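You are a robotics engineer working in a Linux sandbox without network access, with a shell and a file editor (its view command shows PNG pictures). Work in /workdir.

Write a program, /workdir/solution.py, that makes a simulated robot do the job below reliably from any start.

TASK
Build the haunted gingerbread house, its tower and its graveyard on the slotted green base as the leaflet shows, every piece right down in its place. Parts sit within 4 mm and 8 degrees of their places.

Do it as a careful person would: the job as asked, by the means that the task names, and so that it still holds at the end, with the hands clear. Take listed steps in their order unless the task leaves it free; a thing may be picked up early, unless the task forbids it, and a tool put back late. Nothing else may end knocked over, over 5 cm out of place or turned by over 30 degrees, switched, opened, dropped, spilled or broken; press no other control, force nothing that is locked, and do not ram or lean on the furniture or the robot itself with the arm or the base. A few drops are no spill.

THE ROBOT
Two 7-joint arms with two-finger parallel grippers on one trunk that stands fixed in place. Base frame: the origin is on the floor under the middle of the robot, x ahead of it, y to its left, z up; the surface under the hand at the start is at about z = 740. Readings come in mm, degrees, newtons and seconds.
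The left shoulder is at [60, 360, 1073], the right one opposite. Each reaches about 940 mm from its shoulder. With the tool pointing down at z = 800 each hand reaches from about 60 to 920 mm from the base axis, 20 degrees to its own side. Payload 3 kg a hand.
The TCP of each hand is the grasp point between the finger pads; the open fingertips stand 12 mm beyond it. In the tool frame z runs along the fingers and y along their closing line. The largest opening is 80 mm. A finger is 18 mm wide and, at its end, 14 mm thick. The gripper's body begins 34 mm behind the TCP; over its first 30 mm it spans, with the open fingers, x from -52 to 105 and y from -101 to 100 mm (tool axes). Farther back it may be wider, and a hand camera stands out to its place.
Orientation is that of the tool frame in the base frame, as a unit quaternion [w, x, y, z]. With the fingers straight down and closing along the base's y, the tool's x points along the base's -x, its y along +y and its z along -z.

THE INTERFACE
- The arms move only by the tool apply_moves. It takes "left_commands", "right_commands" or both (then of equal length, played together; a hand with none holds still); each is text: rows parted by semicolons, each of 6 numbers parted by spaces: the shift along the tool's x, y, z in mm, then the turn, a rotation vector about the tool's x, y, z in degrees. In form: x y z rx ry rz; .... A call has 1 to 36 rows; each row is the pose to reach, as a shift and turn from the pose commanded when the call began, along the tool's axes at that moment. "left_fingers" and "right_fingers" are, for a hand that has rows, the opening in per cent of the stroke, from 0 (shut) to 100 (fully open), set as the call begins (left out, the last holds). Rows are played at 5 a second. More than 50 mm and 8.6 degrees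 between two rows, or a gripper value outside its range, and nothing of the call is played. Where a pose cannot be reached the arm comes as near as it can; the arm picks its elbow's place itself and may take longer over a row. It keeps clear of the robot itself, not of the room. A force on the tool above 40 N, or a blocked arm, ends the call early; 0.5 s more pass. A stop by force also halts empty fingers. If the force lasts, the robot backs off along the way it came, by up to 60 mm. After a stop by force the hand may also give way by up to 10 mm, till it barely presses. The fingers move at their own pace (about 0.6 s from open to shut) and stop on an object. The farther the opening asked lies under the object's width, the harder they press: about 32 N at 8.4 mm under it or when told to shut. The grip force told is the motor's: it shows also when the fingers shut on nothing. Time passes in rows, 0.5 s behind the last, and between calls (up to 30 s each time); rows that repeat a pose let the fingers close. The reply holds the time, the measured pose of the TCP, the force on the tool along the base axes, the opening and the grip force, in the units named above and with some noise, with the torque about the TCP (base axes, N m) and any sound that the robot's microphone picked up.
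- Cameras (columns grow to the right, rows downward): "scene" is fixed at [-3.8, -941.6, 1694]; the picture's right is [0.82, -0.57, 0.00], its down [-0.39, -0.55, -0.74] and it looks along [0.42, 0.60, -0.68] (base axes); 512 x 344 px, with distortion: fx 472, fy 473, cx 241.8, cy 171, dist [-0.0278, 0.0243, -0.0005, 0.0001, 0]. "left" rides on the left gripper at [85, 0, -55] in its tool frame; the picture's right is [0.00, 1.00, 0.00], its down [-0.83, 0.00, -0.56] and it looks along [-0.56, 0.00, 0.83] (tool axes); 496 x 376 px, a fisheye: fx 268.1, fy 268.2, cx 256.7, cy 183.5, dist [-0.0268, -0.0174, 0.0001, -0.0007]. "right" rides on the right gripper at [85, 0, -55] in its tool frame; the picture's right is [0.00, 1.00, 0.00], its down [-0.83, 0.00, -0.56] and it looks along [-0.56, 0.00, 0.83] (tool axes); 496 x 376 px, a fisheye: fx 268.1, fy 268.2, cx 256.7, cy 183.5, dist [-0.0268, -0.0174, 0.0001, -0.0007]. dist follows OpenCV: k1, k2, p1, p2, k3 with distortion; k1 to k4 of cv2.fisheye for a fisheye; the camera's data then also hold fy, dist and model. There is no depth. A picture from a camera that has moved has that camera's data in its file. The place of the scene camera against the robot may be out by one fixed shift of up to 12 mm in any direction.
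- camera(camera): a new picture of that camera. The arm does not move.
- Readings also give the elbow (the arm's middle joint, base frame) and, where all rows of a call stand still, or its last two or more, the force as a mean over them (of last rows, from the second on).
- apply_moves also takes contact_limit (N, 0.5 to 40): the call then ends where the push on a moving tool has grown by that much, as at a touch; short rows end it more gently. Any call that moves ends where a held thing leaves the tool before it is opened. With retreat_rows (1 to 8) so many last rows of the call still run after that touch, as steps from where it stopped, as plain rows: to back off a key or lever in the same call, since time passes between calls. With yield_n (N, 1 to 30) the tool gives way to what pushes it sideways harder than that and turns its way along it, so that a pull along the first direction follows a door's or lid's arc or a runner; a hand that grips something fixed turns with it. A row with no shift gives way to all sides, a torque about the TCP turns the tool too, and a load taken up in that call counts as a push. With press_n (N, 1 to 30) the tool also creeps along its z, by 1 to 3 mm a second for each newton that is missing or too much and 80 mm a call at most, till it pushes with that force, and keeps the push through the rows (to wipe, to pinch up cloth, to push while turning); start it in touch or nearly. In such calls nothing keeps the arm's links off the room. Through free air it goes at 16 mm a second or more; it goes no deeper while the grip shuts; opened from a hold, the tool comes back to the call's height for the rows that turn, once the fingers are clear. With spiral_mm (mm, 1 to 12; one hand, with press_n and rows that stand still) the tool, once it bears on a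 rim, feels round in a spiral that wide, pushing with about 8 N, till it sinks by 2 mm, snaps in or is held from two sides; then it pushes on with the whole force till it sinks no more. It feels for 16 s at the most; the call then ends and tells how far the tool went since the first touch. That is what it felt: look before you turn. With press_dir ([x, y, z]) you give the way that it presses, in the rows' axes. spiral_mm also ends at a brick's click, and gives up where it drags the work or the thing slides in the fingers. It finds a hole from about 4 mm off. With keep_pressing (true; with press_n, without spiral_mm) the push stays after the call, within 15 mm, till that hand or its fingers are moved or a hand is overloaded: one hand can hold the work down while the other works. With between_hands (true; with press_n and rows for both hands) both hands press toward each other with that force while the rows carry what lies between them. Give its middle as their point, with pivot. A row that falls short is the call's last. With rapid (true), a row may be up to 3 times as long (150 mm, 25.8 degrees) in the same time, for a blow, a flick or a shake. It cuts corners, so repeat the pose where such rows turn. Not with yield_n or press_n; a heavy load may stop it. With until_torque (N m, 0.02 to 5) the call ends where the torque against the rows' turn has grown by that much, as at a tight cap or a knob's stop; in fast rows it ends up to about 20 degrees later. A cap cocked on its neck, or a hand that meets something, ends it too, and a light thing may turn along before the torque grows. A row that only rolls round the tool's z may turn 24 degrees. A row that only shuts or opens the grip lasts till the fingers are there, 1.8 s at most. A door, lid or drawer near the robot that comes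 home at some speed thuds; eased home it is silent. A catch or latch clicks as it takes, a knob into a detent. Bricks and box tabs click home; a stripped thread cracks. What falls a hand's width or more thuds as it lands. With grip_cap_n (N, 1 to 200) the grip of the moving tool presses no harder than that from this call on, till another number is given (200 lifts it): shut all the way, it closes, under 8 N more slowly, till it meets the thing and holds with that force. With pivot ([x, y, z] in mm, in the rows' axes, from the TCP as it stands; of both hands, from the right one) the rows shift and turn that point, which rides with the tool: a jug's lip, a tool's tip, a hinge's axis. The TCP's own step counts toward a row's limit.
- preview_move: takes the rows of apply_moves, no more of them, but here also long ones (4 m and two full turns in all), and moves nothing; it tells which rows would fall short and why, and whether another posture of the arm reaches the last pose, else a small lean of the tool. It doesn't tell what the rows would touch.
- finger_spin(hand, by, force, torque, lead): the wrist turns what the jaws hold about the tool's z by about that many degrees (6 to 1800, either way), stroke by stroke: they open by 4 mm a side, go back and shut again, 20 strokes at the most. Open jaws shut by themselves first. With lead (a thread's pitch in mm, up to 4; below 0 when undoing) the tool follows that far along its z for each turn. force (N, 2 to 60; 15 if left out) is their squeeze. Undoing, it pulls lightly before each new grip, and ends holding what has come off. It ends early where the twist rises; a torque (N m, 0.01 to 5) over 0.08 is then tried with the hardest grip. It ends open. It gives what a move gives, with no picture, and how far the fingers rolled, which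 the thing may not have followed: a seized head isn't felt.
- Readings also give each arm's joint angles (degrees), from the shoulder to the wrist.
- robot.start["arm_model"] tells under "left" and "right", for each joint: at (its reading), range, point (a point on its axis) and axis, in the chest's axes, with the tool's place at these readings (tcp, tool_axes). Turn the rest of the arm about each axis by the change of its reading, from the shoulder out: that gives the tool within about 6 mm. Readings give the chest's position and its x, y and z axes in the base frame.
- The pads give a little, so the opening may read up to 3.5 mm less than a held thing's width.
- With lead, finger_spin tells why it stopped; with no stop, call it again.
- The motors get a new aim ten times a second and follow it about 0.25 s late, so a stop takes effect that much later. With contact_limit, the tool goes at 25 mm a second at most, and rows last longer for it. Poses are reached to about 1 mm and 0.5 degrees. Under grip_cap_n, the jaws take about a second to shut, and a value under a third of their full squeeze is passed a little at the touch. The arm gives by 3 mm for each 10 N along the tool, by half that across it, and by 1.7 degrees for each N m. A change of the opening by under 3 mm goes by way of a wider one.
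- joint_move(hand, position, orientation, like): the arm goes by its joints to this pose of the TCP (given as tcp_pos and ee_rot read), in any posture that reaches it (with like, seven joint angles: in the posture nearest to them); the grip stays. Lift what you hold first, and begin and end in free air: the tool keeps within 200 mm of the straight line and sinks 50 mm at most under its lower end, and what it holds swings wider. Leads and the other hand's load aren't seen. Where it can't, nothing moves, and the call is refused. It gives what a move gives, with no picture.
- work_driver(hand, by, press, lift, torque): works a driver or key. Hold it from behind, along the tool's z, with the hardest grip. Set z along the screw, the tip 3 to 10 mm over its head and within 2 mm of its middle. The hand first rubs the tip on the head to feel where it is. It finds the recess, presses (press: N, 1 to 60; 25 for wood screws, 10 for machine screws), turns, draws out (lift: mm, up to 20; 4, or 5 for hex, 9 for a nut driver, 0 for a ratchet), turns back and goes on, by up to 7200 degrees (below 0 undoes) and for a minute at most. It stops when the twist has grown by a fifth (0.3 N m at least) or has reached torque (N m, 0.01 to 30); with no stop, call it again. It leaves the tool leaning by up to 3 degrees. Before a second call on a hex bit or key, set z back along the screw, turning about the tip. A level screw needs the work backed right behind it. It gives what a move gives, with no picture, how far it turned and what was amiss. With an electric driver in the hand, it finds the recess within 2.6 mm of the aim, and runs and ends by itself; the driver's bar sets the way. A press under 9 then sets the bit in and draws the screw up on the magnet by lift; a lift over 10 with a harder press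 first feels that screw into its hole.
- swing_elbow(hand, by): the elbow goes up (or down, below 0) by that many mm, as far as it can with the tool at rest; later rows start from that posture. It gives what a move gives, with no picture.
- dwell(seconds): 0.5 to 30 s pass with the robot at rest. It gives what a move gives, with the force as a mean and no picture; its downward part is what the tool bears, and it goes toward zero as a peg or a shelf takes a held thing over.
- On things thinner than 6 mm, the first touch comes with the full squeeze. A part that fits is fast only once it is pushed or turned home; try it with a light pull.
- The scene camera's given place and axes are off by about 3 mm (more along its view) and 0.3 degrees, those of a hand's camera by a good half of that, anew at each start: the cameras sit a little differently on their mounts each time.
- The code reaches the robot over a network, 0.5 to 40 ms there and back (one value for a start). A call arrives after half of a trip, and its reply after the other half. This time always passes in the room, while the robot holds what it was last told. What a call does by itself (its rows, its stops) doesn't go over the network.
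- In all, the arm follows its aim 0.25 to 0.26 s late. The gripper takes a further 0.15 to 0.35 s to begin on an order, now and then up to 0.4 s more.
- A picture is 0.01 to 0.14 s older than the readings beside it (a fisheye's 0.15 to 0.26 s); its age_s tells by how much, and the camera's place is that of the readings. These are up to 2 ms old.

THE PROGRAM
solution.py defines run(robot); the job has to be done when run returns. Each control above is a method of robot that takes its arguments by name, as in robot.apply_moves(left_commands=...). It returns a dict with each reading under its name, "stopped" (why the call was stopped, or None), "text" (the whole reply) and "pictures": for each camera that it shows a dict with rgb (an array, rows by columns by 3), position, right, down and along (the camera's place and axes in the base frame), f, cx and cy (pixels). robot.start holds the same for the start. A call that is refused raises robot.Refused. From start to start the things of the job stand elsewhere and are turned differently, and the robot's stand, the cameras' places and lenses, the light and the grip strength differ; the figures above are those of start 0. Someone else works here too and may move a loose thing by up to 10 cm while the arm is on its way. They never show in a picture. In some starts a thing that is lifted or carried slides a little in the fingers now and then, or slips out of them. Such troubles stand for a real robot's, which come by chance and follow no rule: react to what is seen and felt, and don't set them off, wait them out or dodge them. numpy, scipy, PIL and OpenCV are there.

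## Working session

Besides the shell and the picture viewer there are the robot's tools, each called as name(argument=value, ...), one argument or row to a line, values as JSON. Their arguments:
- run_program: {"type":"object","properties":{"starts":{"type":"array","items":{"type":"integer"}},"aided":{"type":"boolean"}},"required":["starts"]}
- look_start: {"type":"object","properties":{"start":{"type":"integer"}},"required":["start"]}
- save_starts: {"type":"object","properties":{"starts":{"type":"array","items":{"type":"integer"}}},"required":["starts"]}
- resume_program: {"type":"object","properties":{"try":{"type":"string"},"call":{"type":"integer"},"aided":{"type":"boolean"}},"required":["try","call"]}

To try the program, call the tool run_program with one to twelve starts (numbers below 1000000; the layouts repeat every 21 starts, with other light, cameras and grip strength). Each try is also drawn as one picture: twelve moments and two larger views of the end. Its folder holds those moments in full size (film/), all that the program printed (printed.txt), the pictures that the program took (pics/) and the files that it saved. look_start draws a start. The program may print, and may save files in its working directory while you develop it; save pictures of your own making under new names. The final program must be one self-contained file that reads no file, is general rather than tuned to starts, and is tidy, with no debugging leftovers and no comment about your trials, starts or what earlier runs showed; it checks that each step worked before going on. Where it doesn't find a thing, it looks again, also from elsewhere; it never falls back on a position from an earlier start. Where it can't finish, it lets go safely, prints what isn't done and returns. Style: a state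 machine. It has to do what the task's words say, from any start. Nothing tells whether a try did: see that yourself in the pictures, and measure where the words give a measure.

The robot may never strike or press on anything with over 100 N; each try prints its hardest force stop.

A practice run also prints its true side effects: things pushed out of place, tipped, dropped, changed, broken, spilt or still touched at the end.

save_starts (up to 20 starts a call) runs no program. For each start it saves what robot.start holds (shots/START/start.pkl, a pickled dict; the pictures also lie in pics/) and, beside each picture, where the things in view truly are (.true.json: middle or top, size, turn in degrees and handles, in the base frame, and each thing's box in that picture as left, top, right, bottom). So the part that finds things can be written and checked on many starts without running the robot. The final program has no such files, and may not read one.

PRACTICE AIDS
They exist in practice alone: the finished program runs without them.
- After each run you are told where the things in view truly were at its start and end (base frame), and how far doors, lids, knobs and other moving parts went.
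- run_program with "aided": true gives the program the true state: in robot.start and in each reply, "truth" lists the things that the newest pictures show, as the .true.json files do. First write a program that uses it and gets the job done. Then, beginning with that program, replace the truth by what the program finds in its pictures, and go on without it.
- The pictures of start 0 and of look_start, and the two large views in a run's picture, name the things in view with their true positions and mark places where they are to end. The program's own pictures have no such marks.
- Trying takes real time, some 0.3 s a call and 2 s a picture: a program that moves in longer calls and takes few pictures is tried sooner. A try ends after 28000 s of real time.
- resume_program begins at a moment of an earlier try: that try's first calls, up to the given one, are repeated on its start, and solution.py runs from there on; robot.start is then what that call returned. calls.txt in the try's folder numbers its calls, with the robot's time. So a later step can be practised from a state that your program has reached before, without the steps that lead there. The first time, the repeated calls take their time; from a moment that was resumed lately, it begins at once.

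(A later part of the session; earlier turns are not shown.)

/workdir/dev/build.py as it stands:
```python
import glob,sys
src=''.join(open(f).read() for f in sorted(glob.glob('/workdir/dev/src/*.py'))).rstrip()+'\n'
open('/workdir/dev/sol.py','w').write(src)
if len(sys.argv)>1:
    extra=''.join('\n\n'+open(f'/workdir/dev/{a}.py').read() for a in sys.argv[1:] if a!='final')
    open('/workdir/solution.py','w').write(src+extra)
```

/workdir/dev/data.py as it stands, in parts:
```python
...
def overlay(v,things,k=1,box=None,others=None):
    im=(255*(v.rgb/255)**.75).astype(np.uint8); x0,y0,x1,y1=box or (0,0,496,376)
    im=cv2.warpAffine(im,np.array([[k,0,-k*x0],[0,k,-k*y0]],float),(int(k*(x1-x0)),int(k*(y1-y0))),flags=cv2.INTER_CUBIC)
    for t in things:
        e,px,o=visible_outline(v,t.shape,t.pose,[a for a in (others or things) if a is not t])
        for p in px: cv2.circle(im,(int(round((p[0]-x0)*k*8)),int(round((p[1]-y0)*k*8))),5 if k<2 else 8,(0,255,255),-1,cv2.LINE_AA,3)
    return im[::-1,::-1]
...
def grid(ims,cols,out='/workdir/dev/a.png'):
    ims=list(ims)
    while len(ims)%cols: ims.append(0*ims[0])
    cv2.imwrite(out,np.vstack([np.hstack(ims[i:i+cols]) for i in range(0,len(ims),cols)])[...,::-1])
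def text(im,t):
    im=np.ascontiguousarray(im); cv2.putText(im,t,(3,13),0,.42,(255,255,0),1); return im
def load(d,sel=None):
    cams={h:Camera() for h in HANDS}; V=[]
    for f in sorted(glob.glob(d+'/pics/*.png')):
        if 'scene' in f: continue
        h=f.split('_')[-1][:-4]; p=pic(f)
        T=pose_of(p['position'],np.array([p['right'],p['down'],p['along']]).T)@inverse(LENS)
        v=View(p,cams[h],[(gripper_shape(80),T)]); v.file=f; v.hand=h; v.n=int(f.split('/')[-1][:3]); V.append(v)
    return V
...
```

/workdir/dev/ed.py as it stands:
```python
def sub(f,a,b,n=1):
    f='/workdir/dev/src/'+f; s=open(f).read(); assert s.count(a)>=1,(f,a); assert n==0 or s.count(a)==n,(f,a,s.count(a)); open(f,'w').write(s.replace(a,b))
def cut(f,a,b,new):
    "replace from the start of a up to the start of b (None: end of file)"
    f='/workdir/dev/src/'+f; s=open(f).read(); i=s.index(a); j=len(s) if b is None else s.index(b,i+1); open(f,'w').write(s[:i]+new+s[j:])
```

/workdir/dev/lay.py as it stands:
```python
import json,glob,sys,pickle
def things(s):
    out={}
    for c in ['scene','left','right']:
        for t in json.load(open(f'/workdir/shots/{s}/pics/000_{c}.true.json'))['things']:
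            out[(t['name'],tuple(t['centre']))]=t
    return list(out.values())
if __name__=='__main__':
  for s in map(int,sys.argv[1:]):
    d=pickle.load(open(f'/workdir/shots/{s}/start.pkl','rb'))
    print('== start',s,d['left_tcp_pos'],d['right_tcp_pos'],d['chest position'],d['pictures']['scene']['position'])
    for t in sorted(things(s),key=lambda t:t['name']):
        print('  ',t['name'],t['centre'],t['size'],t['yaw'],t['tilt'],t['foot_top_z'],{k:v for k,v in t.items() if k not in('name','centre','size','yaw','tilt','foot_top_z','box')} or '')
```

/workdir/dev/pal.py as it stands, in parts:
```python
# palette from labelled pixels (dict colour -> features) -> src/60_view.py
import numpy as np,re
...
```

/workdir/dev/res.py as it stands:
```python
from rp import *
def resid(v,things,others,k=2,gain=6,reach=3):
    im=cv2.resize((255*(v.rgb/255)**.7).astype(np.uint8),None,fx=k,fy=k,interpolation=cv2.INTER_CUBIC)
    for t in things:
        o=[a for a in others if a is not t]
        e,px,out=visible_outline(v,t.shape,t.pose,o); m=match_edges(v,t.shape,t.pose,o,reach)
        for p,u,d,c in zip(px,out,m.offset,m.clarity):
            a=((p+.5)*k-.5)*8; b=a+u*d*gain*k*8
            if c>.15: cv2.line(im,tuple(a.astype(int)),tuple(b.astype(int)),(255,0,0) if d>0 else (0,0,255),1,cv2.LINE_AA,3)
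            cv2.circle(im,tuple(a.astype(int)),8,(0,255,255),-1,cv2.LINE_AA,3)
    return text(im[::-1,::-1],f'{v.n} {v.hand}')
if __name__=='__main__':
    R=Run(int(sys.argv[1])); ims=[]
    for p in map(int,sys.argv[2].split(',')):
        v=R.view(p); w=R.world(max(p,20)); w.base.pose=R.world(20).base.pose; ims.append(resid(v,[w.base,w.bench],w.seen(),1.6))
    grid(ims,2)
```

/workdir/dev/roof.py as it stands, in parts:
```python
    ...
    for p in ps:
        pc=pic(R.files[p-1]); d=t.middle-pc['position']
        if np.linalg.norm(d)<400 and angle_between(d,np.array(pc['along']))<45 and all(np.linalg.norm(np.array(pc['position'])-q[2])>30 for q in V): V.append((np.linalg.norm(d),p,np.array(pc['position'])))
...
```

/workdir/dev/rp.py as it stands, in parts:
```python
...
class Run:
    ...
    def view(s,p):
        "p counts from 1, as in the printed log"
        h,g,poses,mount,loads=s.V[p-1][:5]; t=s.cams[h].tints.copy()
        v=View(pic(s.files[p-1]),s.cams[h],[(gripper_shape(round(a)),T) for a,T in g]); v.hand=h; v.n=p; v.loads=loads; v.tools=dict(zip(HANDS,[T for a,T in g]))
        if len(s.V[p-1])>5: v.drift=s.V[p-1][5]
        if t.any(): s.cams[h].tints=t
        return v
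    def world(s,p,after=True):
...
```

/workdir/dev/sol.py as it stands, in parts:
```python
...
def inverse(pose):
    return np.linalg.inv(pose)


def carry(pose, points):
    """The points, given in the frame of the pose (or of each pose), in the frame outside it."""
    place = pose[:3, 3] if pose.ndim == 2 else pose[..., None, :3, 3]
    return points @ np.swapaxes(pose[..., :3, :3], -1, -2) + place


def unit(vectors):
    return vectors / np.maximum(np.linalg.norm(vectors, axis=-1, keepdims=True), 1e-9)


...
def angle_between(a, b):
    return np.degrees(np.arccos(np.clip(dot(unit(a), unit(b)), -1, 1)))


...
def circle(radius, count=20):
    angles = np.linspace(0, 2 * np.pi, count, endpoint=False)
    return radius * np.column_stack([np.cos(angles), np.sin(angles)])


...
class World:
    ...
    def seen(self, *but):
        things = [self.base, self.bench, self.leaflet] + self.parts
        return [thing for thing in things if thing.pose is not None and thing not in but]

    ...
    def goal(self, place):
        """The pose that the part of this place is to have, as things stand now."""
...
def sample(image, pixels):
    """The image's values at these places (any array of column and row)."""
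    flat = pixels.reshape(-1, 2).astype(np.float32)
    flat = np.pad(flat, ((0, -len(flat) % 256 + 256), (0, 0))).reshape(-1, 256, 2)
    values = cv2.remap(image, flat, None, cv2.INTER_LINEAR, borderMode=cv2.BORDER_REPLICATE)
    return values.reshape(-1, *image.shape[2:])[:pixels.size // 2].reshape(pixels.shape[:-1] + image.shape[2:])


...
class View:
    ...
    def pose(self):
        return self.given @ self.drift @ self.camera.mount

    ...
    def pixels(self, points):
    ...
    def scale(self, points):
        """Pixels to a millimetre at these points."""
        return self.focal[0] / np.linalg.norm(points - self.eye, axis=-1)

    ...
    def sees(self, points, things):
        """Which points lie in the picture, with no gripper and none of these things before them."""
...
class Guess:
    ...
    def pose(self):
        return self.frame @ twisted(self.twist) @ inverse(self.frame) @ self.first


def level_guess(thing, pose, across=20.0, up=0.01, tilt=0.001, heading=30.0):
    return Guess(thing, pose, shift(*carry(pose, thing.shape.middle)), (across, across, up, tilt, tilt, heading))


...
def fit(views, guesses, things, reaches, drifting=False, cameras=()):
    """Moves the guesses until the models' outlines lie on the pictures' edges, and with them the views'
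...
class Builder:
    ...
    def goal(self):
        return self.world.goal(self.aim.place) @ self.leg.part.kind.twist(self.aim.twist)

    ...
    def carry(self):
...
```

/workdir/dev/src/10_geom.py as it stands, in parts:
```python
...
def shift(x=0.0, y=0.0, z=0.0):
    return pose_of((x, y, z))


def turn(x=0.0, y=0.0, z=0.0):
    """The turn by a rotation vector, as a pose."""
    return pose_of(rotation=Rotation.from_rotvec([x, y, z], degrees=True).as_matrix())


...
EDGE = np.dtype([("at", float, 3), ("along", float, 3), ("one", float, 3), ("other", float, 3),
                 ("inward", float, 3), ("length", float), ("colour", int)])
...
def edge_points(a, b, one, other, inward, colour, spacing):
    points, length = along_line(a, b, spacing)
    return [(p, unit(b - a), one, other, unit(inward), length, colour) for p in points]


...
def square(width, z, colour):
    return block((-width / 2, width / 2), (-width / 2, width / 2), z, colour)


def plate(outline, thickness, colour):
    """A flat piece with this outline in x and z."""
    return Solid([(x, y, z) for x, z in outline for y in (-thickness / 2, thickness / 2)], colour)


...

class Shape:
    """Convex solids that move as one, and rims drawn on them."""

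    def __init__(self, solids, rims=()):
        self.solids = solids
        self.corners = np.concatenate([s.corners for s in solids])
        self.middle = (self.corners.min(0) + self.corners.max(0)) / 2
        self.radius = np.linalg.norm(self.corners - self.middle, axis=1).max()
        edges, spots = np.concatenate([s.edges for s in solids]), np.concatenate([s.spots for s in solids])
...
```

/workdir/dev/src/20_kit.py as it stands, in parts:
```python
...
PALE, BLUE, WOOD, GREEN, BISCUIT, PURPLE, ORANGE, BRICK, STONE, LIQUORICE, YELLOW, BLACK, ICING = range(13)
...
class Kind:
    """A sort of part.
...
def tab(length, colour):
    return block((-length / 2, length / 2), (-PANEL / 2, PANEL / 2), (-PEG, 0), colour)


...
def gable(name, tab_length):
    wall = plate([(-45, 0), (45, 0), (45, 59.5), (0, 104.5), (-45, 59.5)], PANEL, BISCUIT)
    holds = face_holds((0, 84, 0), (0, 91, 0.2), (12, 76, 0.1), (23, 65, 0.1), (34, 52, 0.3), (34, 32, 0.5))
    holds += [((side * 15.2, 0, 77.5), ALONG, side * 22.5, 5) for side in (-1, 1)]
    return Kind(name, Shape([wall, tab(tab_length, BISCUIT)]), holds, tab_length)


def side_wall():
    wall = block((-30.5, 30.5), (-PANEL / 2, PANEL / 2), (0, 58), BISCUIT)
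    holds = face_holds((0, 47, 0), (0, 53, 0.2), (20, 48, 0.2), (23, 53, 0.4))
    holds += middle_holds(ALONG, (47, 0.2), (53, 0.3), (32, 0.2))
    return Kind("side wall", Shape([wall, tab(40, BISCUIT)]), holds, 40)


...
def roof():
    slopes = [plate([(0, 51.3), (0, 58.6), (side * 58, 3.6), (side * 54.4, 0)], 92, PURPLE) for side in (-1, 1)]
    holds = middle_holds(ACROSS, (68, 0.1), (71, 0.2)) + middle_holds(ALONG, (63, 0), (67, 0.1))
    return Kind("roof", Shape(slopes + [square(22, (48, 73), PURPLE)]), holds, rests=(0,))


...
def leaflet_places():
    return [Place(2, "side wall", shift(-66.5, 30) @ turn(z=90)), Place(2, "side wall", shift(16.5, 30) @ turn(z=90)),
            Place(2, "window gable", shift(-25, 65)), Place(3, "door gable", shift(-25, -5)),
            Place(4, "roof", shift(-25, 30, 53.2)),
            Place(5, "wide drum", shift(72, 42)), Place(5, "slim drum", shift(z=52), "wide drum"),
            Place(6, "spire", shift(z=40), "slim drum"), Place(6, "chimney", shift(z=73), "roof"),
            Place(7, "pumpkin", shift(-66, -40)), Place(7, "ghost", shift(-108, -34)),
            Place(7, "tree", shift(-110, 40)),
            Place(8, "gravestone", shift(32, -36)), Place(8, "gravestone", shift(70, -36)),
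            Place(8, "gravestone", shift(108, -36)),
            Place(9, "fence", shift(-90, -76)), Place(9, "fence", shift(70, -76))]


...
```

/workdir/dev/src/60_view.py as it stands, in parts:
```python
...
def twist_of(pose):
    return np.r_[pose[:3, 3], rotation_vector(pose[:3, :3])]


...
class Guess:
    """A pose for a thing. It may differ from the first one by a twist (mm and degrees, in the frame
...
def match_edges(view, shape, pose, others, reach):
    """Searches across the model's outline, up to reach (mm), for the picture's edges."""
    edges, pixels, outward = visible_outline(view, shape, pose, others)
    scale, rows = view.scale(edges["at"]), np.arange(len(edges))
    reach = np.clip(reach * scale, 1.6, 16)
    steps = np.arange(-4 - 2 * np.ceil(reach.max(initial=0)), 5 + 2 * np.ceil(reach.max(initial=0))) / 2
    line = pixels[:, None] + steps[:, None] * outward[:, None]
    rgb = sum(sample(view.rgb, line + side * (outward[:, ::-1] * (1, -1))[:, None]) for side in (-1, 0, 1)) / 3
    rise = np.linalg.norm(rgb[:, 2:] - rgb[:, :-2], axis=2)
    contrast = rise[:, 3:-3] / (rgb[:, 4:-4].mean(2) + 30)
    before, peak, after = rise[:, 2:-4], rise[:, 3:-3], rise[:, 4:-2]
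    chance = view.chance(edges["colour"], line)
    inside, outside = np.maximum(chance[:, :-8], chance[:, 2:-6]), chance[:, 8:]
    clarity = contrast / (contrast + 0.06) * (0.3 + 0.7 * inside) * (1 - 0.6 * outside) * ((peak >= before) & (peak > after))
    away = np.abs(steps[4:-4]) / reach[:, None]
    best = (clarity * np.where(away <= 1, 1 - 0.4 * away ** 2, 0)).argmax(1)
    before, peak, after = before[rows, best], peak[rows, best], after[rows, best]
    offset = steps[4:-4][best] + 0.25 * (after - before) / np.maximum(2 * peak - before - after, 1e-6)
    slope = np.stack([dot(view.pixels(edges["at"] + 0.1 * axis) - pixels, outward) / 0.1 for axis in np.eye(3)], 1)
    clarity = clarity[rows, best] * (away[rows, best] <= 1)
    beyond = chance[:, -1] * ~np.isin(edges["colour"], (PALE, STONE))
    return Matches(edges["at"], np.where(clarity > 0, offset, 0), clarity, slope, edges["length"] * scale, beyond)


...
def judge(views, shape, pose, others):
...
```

View /workdir/dev/a.png

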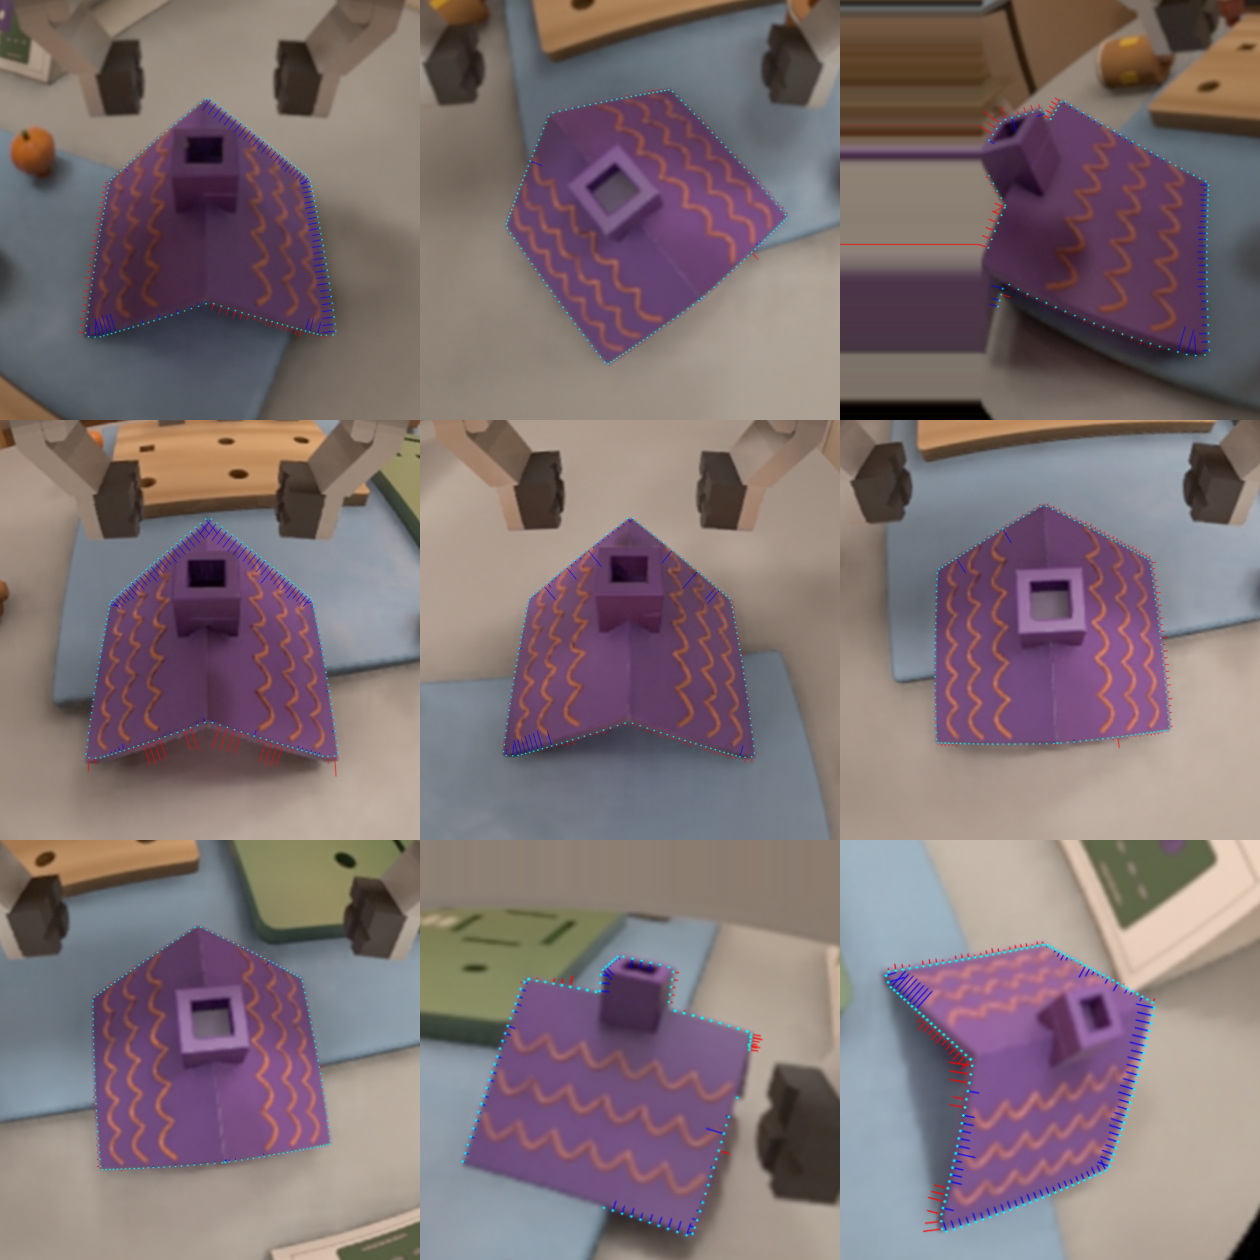

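```bash
cd /workdir/runs; sed -n 31,170p 015_start65/printed.txt | grep -v "drift\|follow_ground" | cut -c1-140 | sed 's/stopped in row [0-9]* //; s/the force on the tool changed by as muc.\?/touch/'
```

```text
[110s c59 p19 cpu32.4] survey
[110s c59 p19 cpu1.4] plan side wall left cost 0.2 w61 lean 0 -> base side wall step 2
    confirm side wall True [-0.7, -1.4, -0.6, -0.1, -0.1, 0.5] e0.84 n238 
[132s c68 p20 cpu0.2] pick
    measure_load side wall True [0.1, 0.0, -0.3, 0.2, -0.8, -0.4] e0.90 n438 
[136s c71 p21 cpu1.1] carry
    release [-0.2, -0.6, -1.1, -0.4, -0.1, -0.1] F [0.5, -1.4, 0.6] gap 60.5 lean 1
[146s c79 p21 cpu0.0] insert
    measure_seat side wall True [0.0, -0.3, -0.3, 0.4, 0.1, -0.1] e0.99 n286 
[147s c82 p23 cpu0.2] check
[147s c82 p23 cpu1.0] plan side wall left cost 1.8 w7 lean 30 -> base side wall step 2
    confirm side wall True [0.0, 0.0, -0.2, -0.2, -0.0, 0.1] e0.96 n350 
[161s c90 p24 cpu0.3] pick
    measure_load side wall True [-0.7, 3.4, -1.4, 2.0, 1.6, 0.4] e0.88 n517 
[182s c96 p26 cpu1.9] carry
      stop: (left hand): touch F [1.0, 1.2, 0.1] []
      stop: (left hand): it sank and bears again, or is held from F [-1.2, 0.1, 1.5] [[-0.4, 3.3, -8.8]]
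    release [-1.5, 2.5, -0.9, -0.6, 0.7, -0.1] F [-1.2, 0.1, 1.5] gap 6.5 lean 31
[196s c105 p26 cpu0.0] insert
    measure_seat side wall True [1.1, -2.1, -2.2, 0.8, -0.5, -0.3] e0.83 n368 
check: the side wall does not sit right
[197s c108 p28 cpu0.3] check
[197s c108 p28 cpu1.0] plan side wall left cost 0.0 w7 lean 0 -> base side wall step 2
    confirm side wall True [5.0, -0.2, 12.7, -0.1, 0.0, 0.0] e0.64 n409 
[210s c113 p29 cpu0.2] pick
[210s c113 p29 cpu1.0] plan side wall left cost 0.0 w7 lean 0 -> base side wall step 2
    confirm side wall True [-12.7, -0.6, -0.0, 0.0, 0.0, 1.7] e0.69 n376 
[220s c117 p30 cpu0.2] pick
[220s c117 p30 cpu1.0] plan side wall left cost 0.0 w7 lean 0 -> base side wall step 2
    confirm side wall True [0.4, 0.6, 0.0, 0.2, -0.0, -1.0] e0.60 n349 
[228s c124 p31 cpu0.2] pick
    measure_load side wall True [3.5, -1.8, -4.8, -0.1, 1.5, 1.5] e0.85 n422 
[239s c128 p32 cpu1.1] carry
      stop: (left hand): touch F [0.4, 0.9, 1.2] []
      stop: None F [3.6, 2.5, 7.2] [[-0.3, -0.1, -2.0]]
[263s c136 p32 cpu0.0] insert
insert: the side wall stopped 11 mm short
[264s c137 p32 cpu0.0] recover
    measure_load side wall True [1.4, 0.1, -1.6, 0.4, -1.6, 0.5] e0.82 n430 
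[267s c140 p33 cpu0.7] carry
      stop: (left hand): touch F [0.2, 0.4, 1.3] []
      stop: None F [0.3, 0.3, 8.0] [[0.5, 0.8, -2.7]]
[291s c148 p33 cpu0.0] insert
insert: the side wall stopped 11 mm short
[292s c149 p33 cpu0.0] recover
    measure_load side wall True [4.1, 0.1, 1.3, -0.3, -2.5, -0.3] e0.86 n430 
[295s c152 p34 cpu0.6] carry
      stop: (left hand): touch F [0.6, -0.6, 0.7] []
      stop: None F [0.7, 0.5, 9.1] [[1.4, 1.0, -2.0]]
[316s c156 p34 cpu0.0] insert
insert: the side wall stopped 10 mm short
[317s c157 p34 cpu0.0] recover
    measure_load side wall True [3.6, -0.6, -0.3, -0.1, -4.1, 0.1] e0.88 n405 
[320s c160 p35 cpu0.8] carry
      stop: (left hand): touch F [0.9, 1.1, 0.5] []
      stop: None F [3.4, -1.2, 7.9] [[-0.7, 0.5, -0.5]]
[344s c168 p35 cpu0.0] insert
insert: the side wall stopped 10 mm short
[345s c169 p35 cpu0.0] recover
    measure_load side wall True [1.0, 0.1, 0.5, -0.4, -0.5, -0.5] e0.91 n431 
[348s c172 p36 cpu0.7] carry
      stop: (left hand): touch F [-0.5, 0.4, 0.7] []
      stop: None F [-0.5, -1.7, 8.7] [[0.6, 0.5, -0.4]]
[372s c180 p36 cpu0.0] insert
insert: the side wall stopped 10 mm short
[373s c181 p36 cpu0.0] recover
    measure_load side wall True [1.5, 0.1, -0.5, 0.2, -1.1, -0.0] e0.92 n434 
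[375s c184 p37 cpu0.6] carry
      stop: (left hand): touch F [0.2, 0.2, 0.5] []
      stop: None F [0.7, 1.0, 7.5] [[0.8, -0.6, -0.5]]
[400s c192 p37 cpu0.0] insert
insert: the side wall stopped 9 mm short
[401s c193 p37 cpu0.0] recover
    measure_load side wall True [1.6, -0.7, 0.5, -0.6, -1.2, -0.2] e0.91 n402 
[404s c196 p38 cpu0.6] carry
      stop: (left hand): touch F [-0.6, 0.8, 0.3] []
      stop: None F [3.3, 2.3, 7.6] [[-0.4, -0.3, -0.2]]
[428s c204 p38 cpu0.0] insert
insert: the side wall stopped 10 mm short
[429s c205 p38 cpu0.0] recover
    measure_load side wall True [5.1, -0.3, -3.2, -0.7, -6.4, -0.7] e0.97 n444 
[431s c208 p39 cpu0.7] carry
    release [-0.3, -0.1, -0.1, -0.2, 0.0, -0.3] F [-0.8, 1.1, 4.3] gap 6.2 lean 16
[441s c216 p39 cpu0.0] insert
    measure_seat side wall True [-0.0, 0.6, -0.7, 0.7, -0.4, 0.2] e0.93 n457 
[442s c219 p41 cpu0.2] check
[442s c219 p41 cpu1.0] plan window gable left cost 0.0 w7 lean 0 -> base window gable step 2
    confirm window gable True [-0.5, 0.8, -0.1, -0.1, 0.0, 0.9] e0.97 n436 
[453s c227 p42 cpu0.2] pick
    measure_load window gable True [-0.2, -1.4, 0.0, -0.6, -0.3, -0.5] e0.91 n729 
[460s c232 p44 cpu1.2] carry
      stop: (left hand): touch F [0.0, -0.6, 0.1] []
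      stop: None F [-1.7, -5.4, 9.0] [[0.4, 0.8, -0.5]]
    release [-0.5, 0.1, -0.4, 0.1, -0.3, -0.9] F [-1.7, -5.4, 9.0] gap 6.8 lean 1
[487s c241 p44 cpu0.0] insert
    measure_seat window gable True [0.5, -0.7, 0.5, -0.5, 0.1, 0.4] e0.93 n582 
[488s c244 p46 cpu0.2] check
[488s c244 p46 cpu1.1] plan door gable left cost 0.0 w7 lean 0 -> base door gable step 3
    confirm door gable True [-0.0, 0.7, -0.1, -0.0, -0.3, 0.1] e0.95 n417 
[497s c251 p47 cpu0.2] pick
    measure_load door gable True [0.2, -0.7, -0.1, -0.0, -0.3, 0.1] e0.92 n857 
[502s c256 p49 cpu1.3] carry
    release [0.4, -0.3, 0.2, 0.0, -0.2, 0.1] F [0.4, 0.9, 3.6] gap 6.5 lean 0
[512s c264 p49 cpu0.0] insert
    measure_seat door gable True [0.1, -0.4, 0.1, -0.4, 0.2, -0.1] e0.84 n670 
[513s c267 p51 cpu0.3] check
```

```bash
cd /workdir/dev; export OMP_NUM_THREADS=1; python - <<'E'
from rp import *
R=Run(68); ims=[]
for p in (68,69,70,71,72,73,74,75,94,95):
    v=R.view(p); w=R.world(p,p!=68)
    t=[q for q in w.seen() if q.name=='ghost'][0]
    cc=v.pixels(t.middle); r=t.shape.radius*v.scale(t.middle)*1.25; n=300; k=n/2/r
    im=np.ascontiguousarray(overlay(v,[t],k,(cc[0]-r,cc[1]-r,cc[0]+r,cc[1]+r),w.seen())[::-1,::-1])
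    for m in t.kind.marks:
        a=carry(t.pose,m['at'])
        if (t.pose[:3,:3]@m['normal'])@(v.eye-a)>0: q=(v.pixels(a)-cc+r)*k; cv2.circle(im,tuple(q.astype(int)),3,(255,0,0),1)
    ims.append(text(cv2.resize(im[::-1,::-1],(n,n)),f'{p} {v.hand}'))
grid(ims,5)
E
```

```text
(no output)
```

View /workdir/dev/a.png

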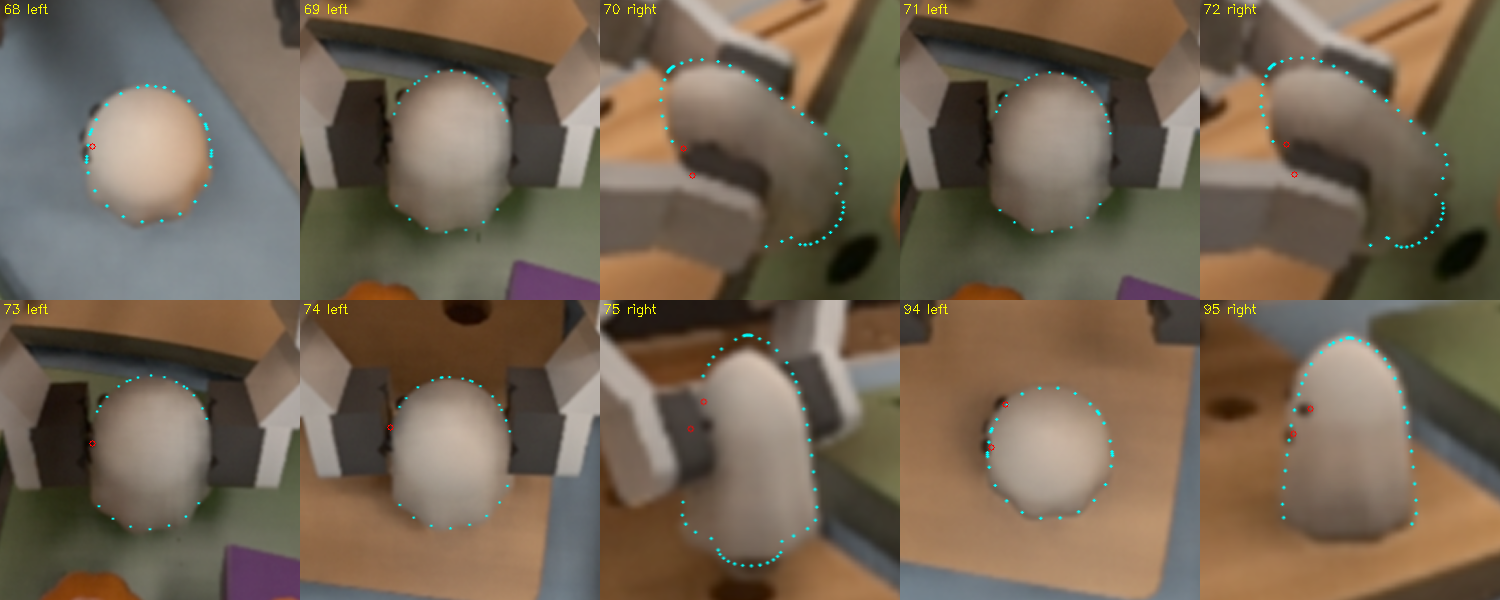

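```bash
cd /workdir/dev; export OMP_NUM_THREADS=1; grep -A3 "^\[161s" ../runs/015_start65/printed.txt; python - <<'E'
from res import *
R=Run(65); ims=[]
for p in (25,26):
    v=R.view(p); w=R.world(p)
    ims.append(resid(v,[w.base,w.bench]+[q for q in w.parts if q.name=='side wall'],w.seen(),2,5))
grid(ims,2)
E
```

```text
[161s c90 p24 cpu0.3] pick
    drift [[1.0, 0.7, 0.9, -0.1, 0.0, 0.1], [-0.8, 0.0, -0.1, -0.1, 0.0, 0.0]]
    follow_ground base True [-0.1, 0.0, 0.0, 0.0, -0.0, 0.0] e0.77 n2973 
    measure_load side wall True [-0.7, 3.4, -1.4, 2.0, 1.6, 0.4] e0.88 n517 
```

View /workdir/dev/a.png

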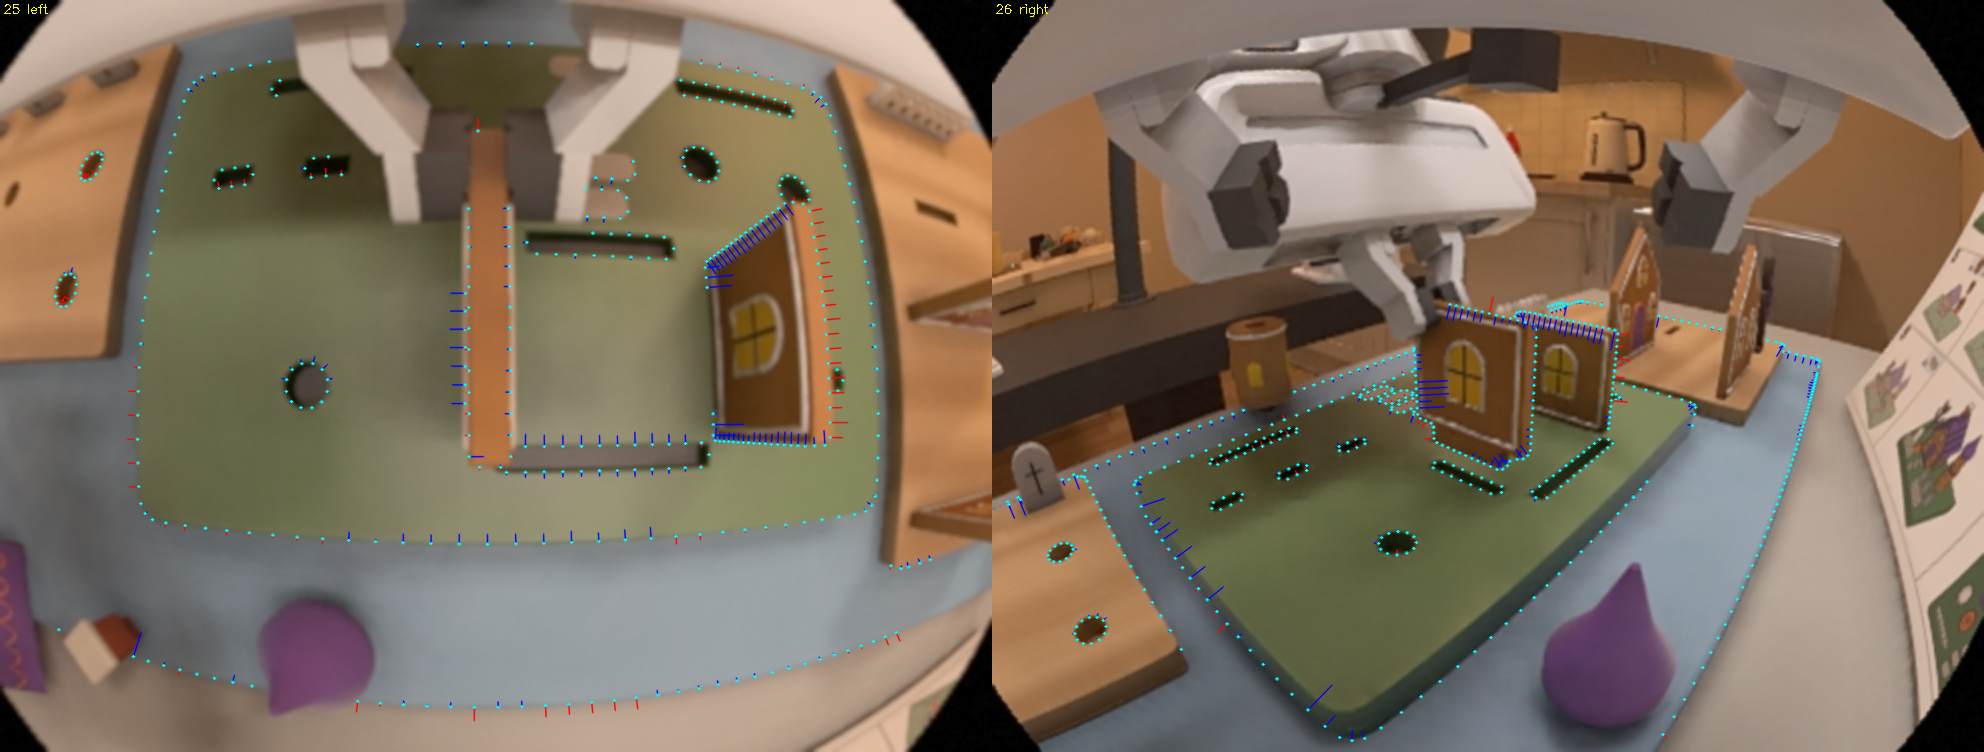

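```bash
cd /workdir/dev; export OMP_NUM_THREADS=1; cat > face.py <<'E'
from rp import *
ims=[]
for name in ('side wall','door gable','window gable'):
    C=[]
    for s in (64,65,68,69,70):
        R=Run(s); P=[l for l in R.L if l[0]=='survey'][0][2]
        for p in range(3,len(R.V)+1):
            w=R.world(max(p,P),p<=P); pc=json.load(open(R.files[p-1].replace('.png','.json'))); eye=np.array(pc['position'])
            for t in w.parts:
                if t.name==name and t.seated and t.pose is not None:
                    d=t.middle-eye; f=abs(unit(d)@t.pose[:3,1])
                    if f>.6 and angle_between(d,np.array(pc['along']))<35: C.append((f/np.linalg.norm(d),s,p,w.parts.index(t)))
    n=0
    for sc,s,p,i in sorted(C,reverse=True):
        R=Run(s); P=[l for l in R.L if l[0]=='survey'][0][2]; w=R.world(max(p,P),p<=P); v=R.view(p); t=w.parts[i]
        if v.sees(carry(t.pose,t.shape.skin[::5]),w.seen(t)).mean()<.85: continue
        g=level_guess(t,t.pose,.7,.3,.3,.5); fit([v],[g],w.seen(t),(1.2,1))
        side=np.sign(carry(inverse(g.pose),v.eye)[1]); k=4.5
        X,Z=np.meshgrid(np.arange(-50,50,1/k),np.arange(110,-5,-1/k))
        im=sample(v.rgb,v.pixels(carry(g.pose,np.stack([X,0*X+side*3.8,Z],-1)))); im=np.ascontiguousarray((255*(im/255)**.7).astype(np.uint8))
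        c=t.shape.solids[0].corners; h=cv2.convexHull(((c[:,[0,2]]*(1,-1)+(50,110))*k).round().astype(np.int32)); cv2.polylines(im,[h],True,(0,255,255),1)
        for x in range(-50,50,10):
            for z in range(0,110,10): cv2.circle(im,(int((x+50)*k),int((110-z)*k)),1,(255,0,0),-1)
        ims.append(text(im,f'{s} {p}')); n+=1
        if n==(1 if name!='side wall' else 2): break
grid(ims,4)
E
python face.py
```

```text
(no output)
```

View /workdir/dev/a.png

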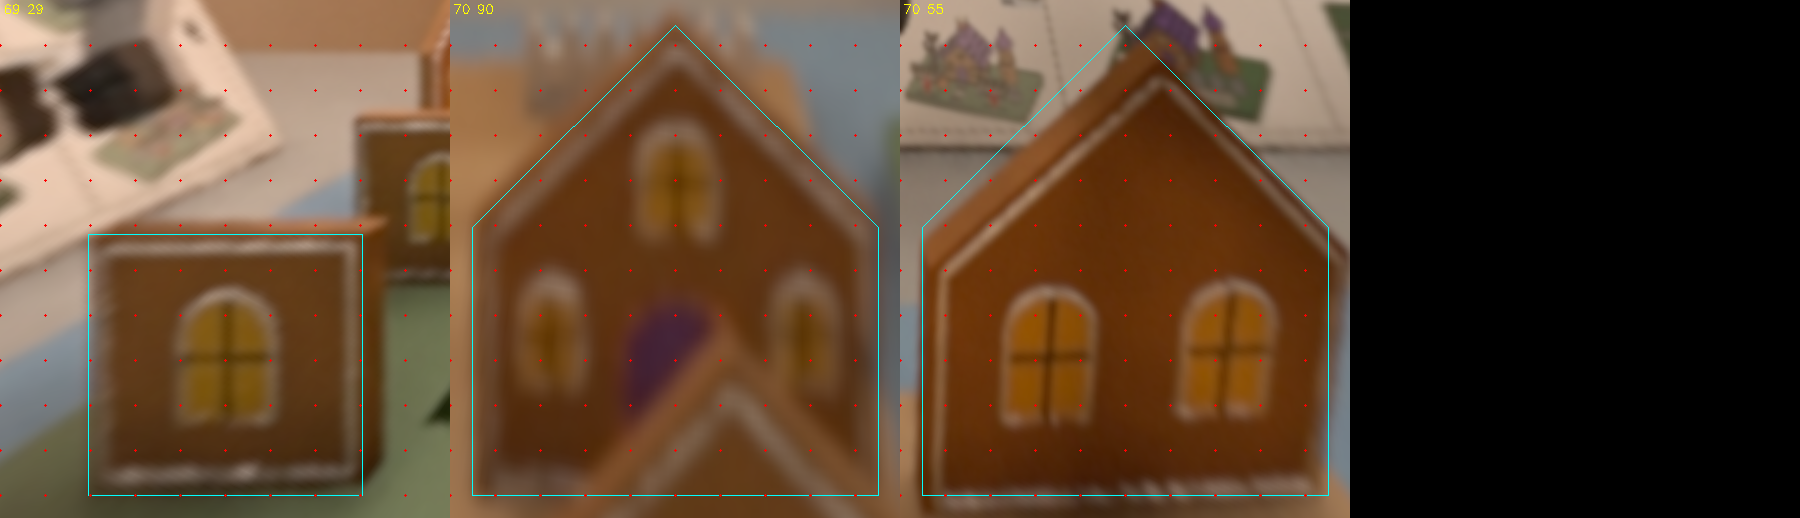

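```bash
cd /workdir/dev; export OMP_NUM_THREADS=1; cat > bench.py <<'E'
"single-view in-plane fits of seated panels against their nominal poses"
from rp import *
import collections
rng=np.random.default_rng(0); D=collections.defaultdict(list)
for s in map(int,sys.argv[1:]):
    R=Run(s); P=[l for l in R.L if l[0]=='survey'][0][2]; done=[]
    for p in range(P+1,min(len(R.V),{70:29,69:39}.get(s,99))+1):
        w=R.world(p,False); pc=json.load(open(R.files[p-1].replace('.png','.json'))); eye=np.array(pc['position'])
        if any(np.linalg.norm(eye-e)<15 for e in done): continue
        done.append(eye); v=None
        for t in w.parts:
            if t.kind.sides==2 and t.kind.peg and t.seated and t.pose is not None:
                d=t.middle-eye; f=abs(unit(d)@t.pose[:3,1])
                if f>.55 and angle_between(d,np.array(pc['along']))<40 and np.linalg.norm(d)<340:
                    v=v or R.view(p)
                    if v.sees(carry(t.pose,t.shape.skin[::5]),w.seen(t)).mean()<.7: continue
                    pl=min(w.racks+[q for q in w.places if q.on=='base'],key=lambda q:np.linalg.norm((w.goal(q)-t.pose)[:3,3])); nom=w.goal(pl)
                    for k in range(2):
                        first=nom@shift(rng.normal()*1.5,0,rng.normal()*1.5)@turn(y=rng.normal()*1.5)
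                        g=Guess(t,first,first@shift(*t.shape.middle),(3,.5,3,.3,6,.3)); fit([v],[g],w.seen(t),(4,3,2,1.5))
                        D[t.name].append(np.r_[twist_of(inverse(nom)@g.pose)[[0,2,4]],judge([v],t.shape,g.pose,w.seen(t)).edges])
for k,a in sorted(D.items()):
    a=np.array(a); print('%-13s'%k,len(a),'mean',a.mean(0).round(2),'rms',np.sqrt((a**2).mean(0))[:3].round(2),'p95',np.percentile(abs(a[:,:3]),95,axis=0).round(2))
E
python bench.py 65 68 69 70
python - <<'E'
from ed import *
sub('10_geom.py','''class Shape:''','''def piping(outline, colour):
    """The points of a raised line that runs round this outline in x and z on both faces of a panel."""
    edges = []
    for side in (-1, 1):
        corners, face = np.array([(x, 4 * side, z) for x, z in outline], float), np.array([0.0, side, 0])
        for a, b in zip(corners, np.roll(corners, -1, 0)):
            edges += edge_points(a, b, face, -face, np.cross(b - a, face) - face, colour, 4.5)
    return np.array(edges, EDGE)


class Shape:''')
sub('20_kit.py','''    return Kind(name, Shape([wall, tab(tab_length, BISCUIT)]), holds, tab_length)''','''    icing = piping([(-42, 4), (42, 4), (42, 58), (0, 100), (-42, 58)], ICING)
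    return Kind(name, Shape([wall, tab(tab_length, BISCUIT)], [icing]), holds, tab_length)''')
sub('20_kit.py','''    return Kind("side wall", Shape([wall, tab(40, BISCUIT)]), holds, 40)''','''    icing = piping([(-27.5, 4), (27.5, 4), (27.5, 55), (-27.5, 55)], ICING)
    return Kind("side wall", Shape([wall, tab(40, BISCUIT)], [icing]), holds, 40)''')
sub('20_kit.py','''plate([(0, 51.3), (0, 58.6), (side * 58, 3.6), (side * 54.4, 0)], 92, PURPLE)''','''plate([(0, 51), (0, 58.2), (side * 58.2, 0), (side * 51, 0)], 91.5, PURPLE)''')
sub('20_kit.py','square(22, (48, 73), PURPLE)','square(22, (48, 72.4), PURPLE)')
sub('20_kit.py','shift(z=73), "roof"','shift(z=72.6), "roof"')
cut('60_view.py','    rise = np.linalg.norm(rgb[:, 2:]','    away = np.abs(steps','''    piped, blue = (edges["colour"] == ICING)[:, None], rgb[..., 2]
    ridge = 1.5 * np.maximum(0, blue[:, 3:-3] - np.maximum(blue[:, :-6], blue[:, 6:]))
    strength = np.where(piped, ridge, np.linalg.norm(rgb[:, 4:-2] - rgb[:, 2:-4], axis=2))
    before, peak, after = strength[:, :-2], strength[:, 1:-1], strength[:, 2:]
    contrast, chance = peak / (rgb[:, 4:-4].mean(2) + 30), view.chance(edges["colour"], line)
    icing = view.chance(np.full(len(edges), ICING), line[:, 8:]) * (edges["colour"] == BISCUIT)[:, None]
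    inside, outside = np.maximum(chance[:, :-8], chance[:, 2:-6]), np.maximum(chance[:, 8:], icing) * ~piped
    clarity = contrast / (contrast + 0.06) * (0.3 + 0.7 * inside) * (1 - 0.6 * outside) * ((peak >= before) & (peak > after))
''')
sub('60_view.py','(PALE, STONE))\n    return Matches','(PALE, STONE, ICING))\n    return Matches')
E
python build.py; python bench.py 65 68 69 70
```

```text
fence         2 mean [-0.9   0.32 -0.2   0.81] rms [0.9  0.32 0.2 ] p95 [0.9  0.33 0.21]
gravestone    14 mean [-0.15  0.28  0.28  0.81] rms [0.28 0.37 0.59] p95 [0.41 0.77 1.11]
side wall     44 mean [-0.05 -0.51  0.03  0.78] rms [1.5  0.78 0.26] p95 [4.4  1.54 0.52]
fence         2 mean [-0.9   0.32 -0.2   0.81] rms [0.9  0.32 0.2 ] p95 [0.9  0.33 0.21]
gravestone    14 mean [-0.15  0.28  0.28  0.81] rms [0.28 0.37 0.59] p95 [0.41 0.77 1.11]
side wall     44 mean [-0.05 -0.28 -0.07  0.73] rms [0.52 0.67 0.29] p95 [0.83 1.38 0.57]
```

```bash
cd /workdir/dev; export OMP_NUM_THREADS=1; cat tw.py | head -40; grep -n -B3 -A6 "left the tool" ../runs/014_start64/printed.txt | cut -c1-150 | head -30; ls ../runs/015_start70 ../runs/015_start70/pics | head -20
```

```text
import sys,pickle,json,time; sys.path.insert(0,'/workdir/dev')
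from sol import *
from lay import things
NAMES={'slotted garden base':'base','biscuit tree':'tree','chocolate roof':'roof','wide tower drum':'wide drum','slim tower drum':'slim drum','meringue ghost':'ghost'}
def start(s): return pickle.load(open(f'/workdir/shots/{s}/start.pkl','rb'))
def arms(st):
    chest=pose_of(st['chest position'],np.array(st['chest axes']).T)
    return {h:Arm(st['arm_model'][h],chest) for h in HANDS}
def true_world(s):
    w=World(); T=things(s); free=list(w.parts)
    for t in T:
        n=NAMES.get(t['name'],t['name']); c=t['centre']
        if n=='base': w.base.pose=shift(c[0],c[1],BASE_Z)@turn(z=t['yaw']); continue
        if n=='door gable': w.bench.pose=shift(c[0]-10,c[1]-215,RACK_Z)@turn(z=-90)
        p=next(p for p in free if p.name==n); free.remove(p)
        p.pose=shift(*c)@turn(z=t['yaw'])@turn(x=t['tilt'] if t['tilt']>20 else 0)@shift(*-p.shape.middle)
        p.seated=any(n==r[0] for r in RACK_SLOTS)
        if p.seated: p.pose[2,3]=RACK_Z
    return w
110-[349s c219 p49 cpu1.7] plan wide drum right cost 0.2 w40 lean 15 -> base wide drum step 5
111-    confirm wide drum True [0.0, 0.4, -0.0, 0.1, 0.1, -1.8] e0.73 n363 faced
112-[359s c226 p50 cpu0.2] pick
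113:      stop: stopped in row 7 (right hand): the held thing left the tool; the comma F [-1.4, 0.5, 2.6] []
114-[361s c227 p50 cpu0.2] carry
115:carry: the right arm was stopped on its way: stopped in row 7 (right hand): the held thing left the tool; the commanded pose is now the measured o
116-[362s c228 p50 cpu0.0] recover
117-    search wide drum True [-90.7, -49.4, -4.9, 3.1, -1.2, -99.2] e0.31 n307 faced
118-    search wide drum True [-0.8, 0.3, 0.0, 0.0, 0.1, 90.3] e0.16 n570 faced
119-[373s c237 p53 cpu1.9] find
120-[373s c237 p53 cpu1.9] plan wide drum right cost 0.2 w40 lean 15 -> base wide drum step 5
121-    confirm wide drum True [1.3, -2.4, -0.0, -0.0, -0.1, -60.7] e0.51 n373 faced
../runs/015_start70:
calls.txt
film
film.png
log.pkl
pics
printed.txt
solution.py

../runs/015_start70/pics:
000_left.json
000_left.png
000_right.json
000_right.png
000_scene.json
000_scene.png
002_left.json
002_left.png
003_right.json
003_right.png
```

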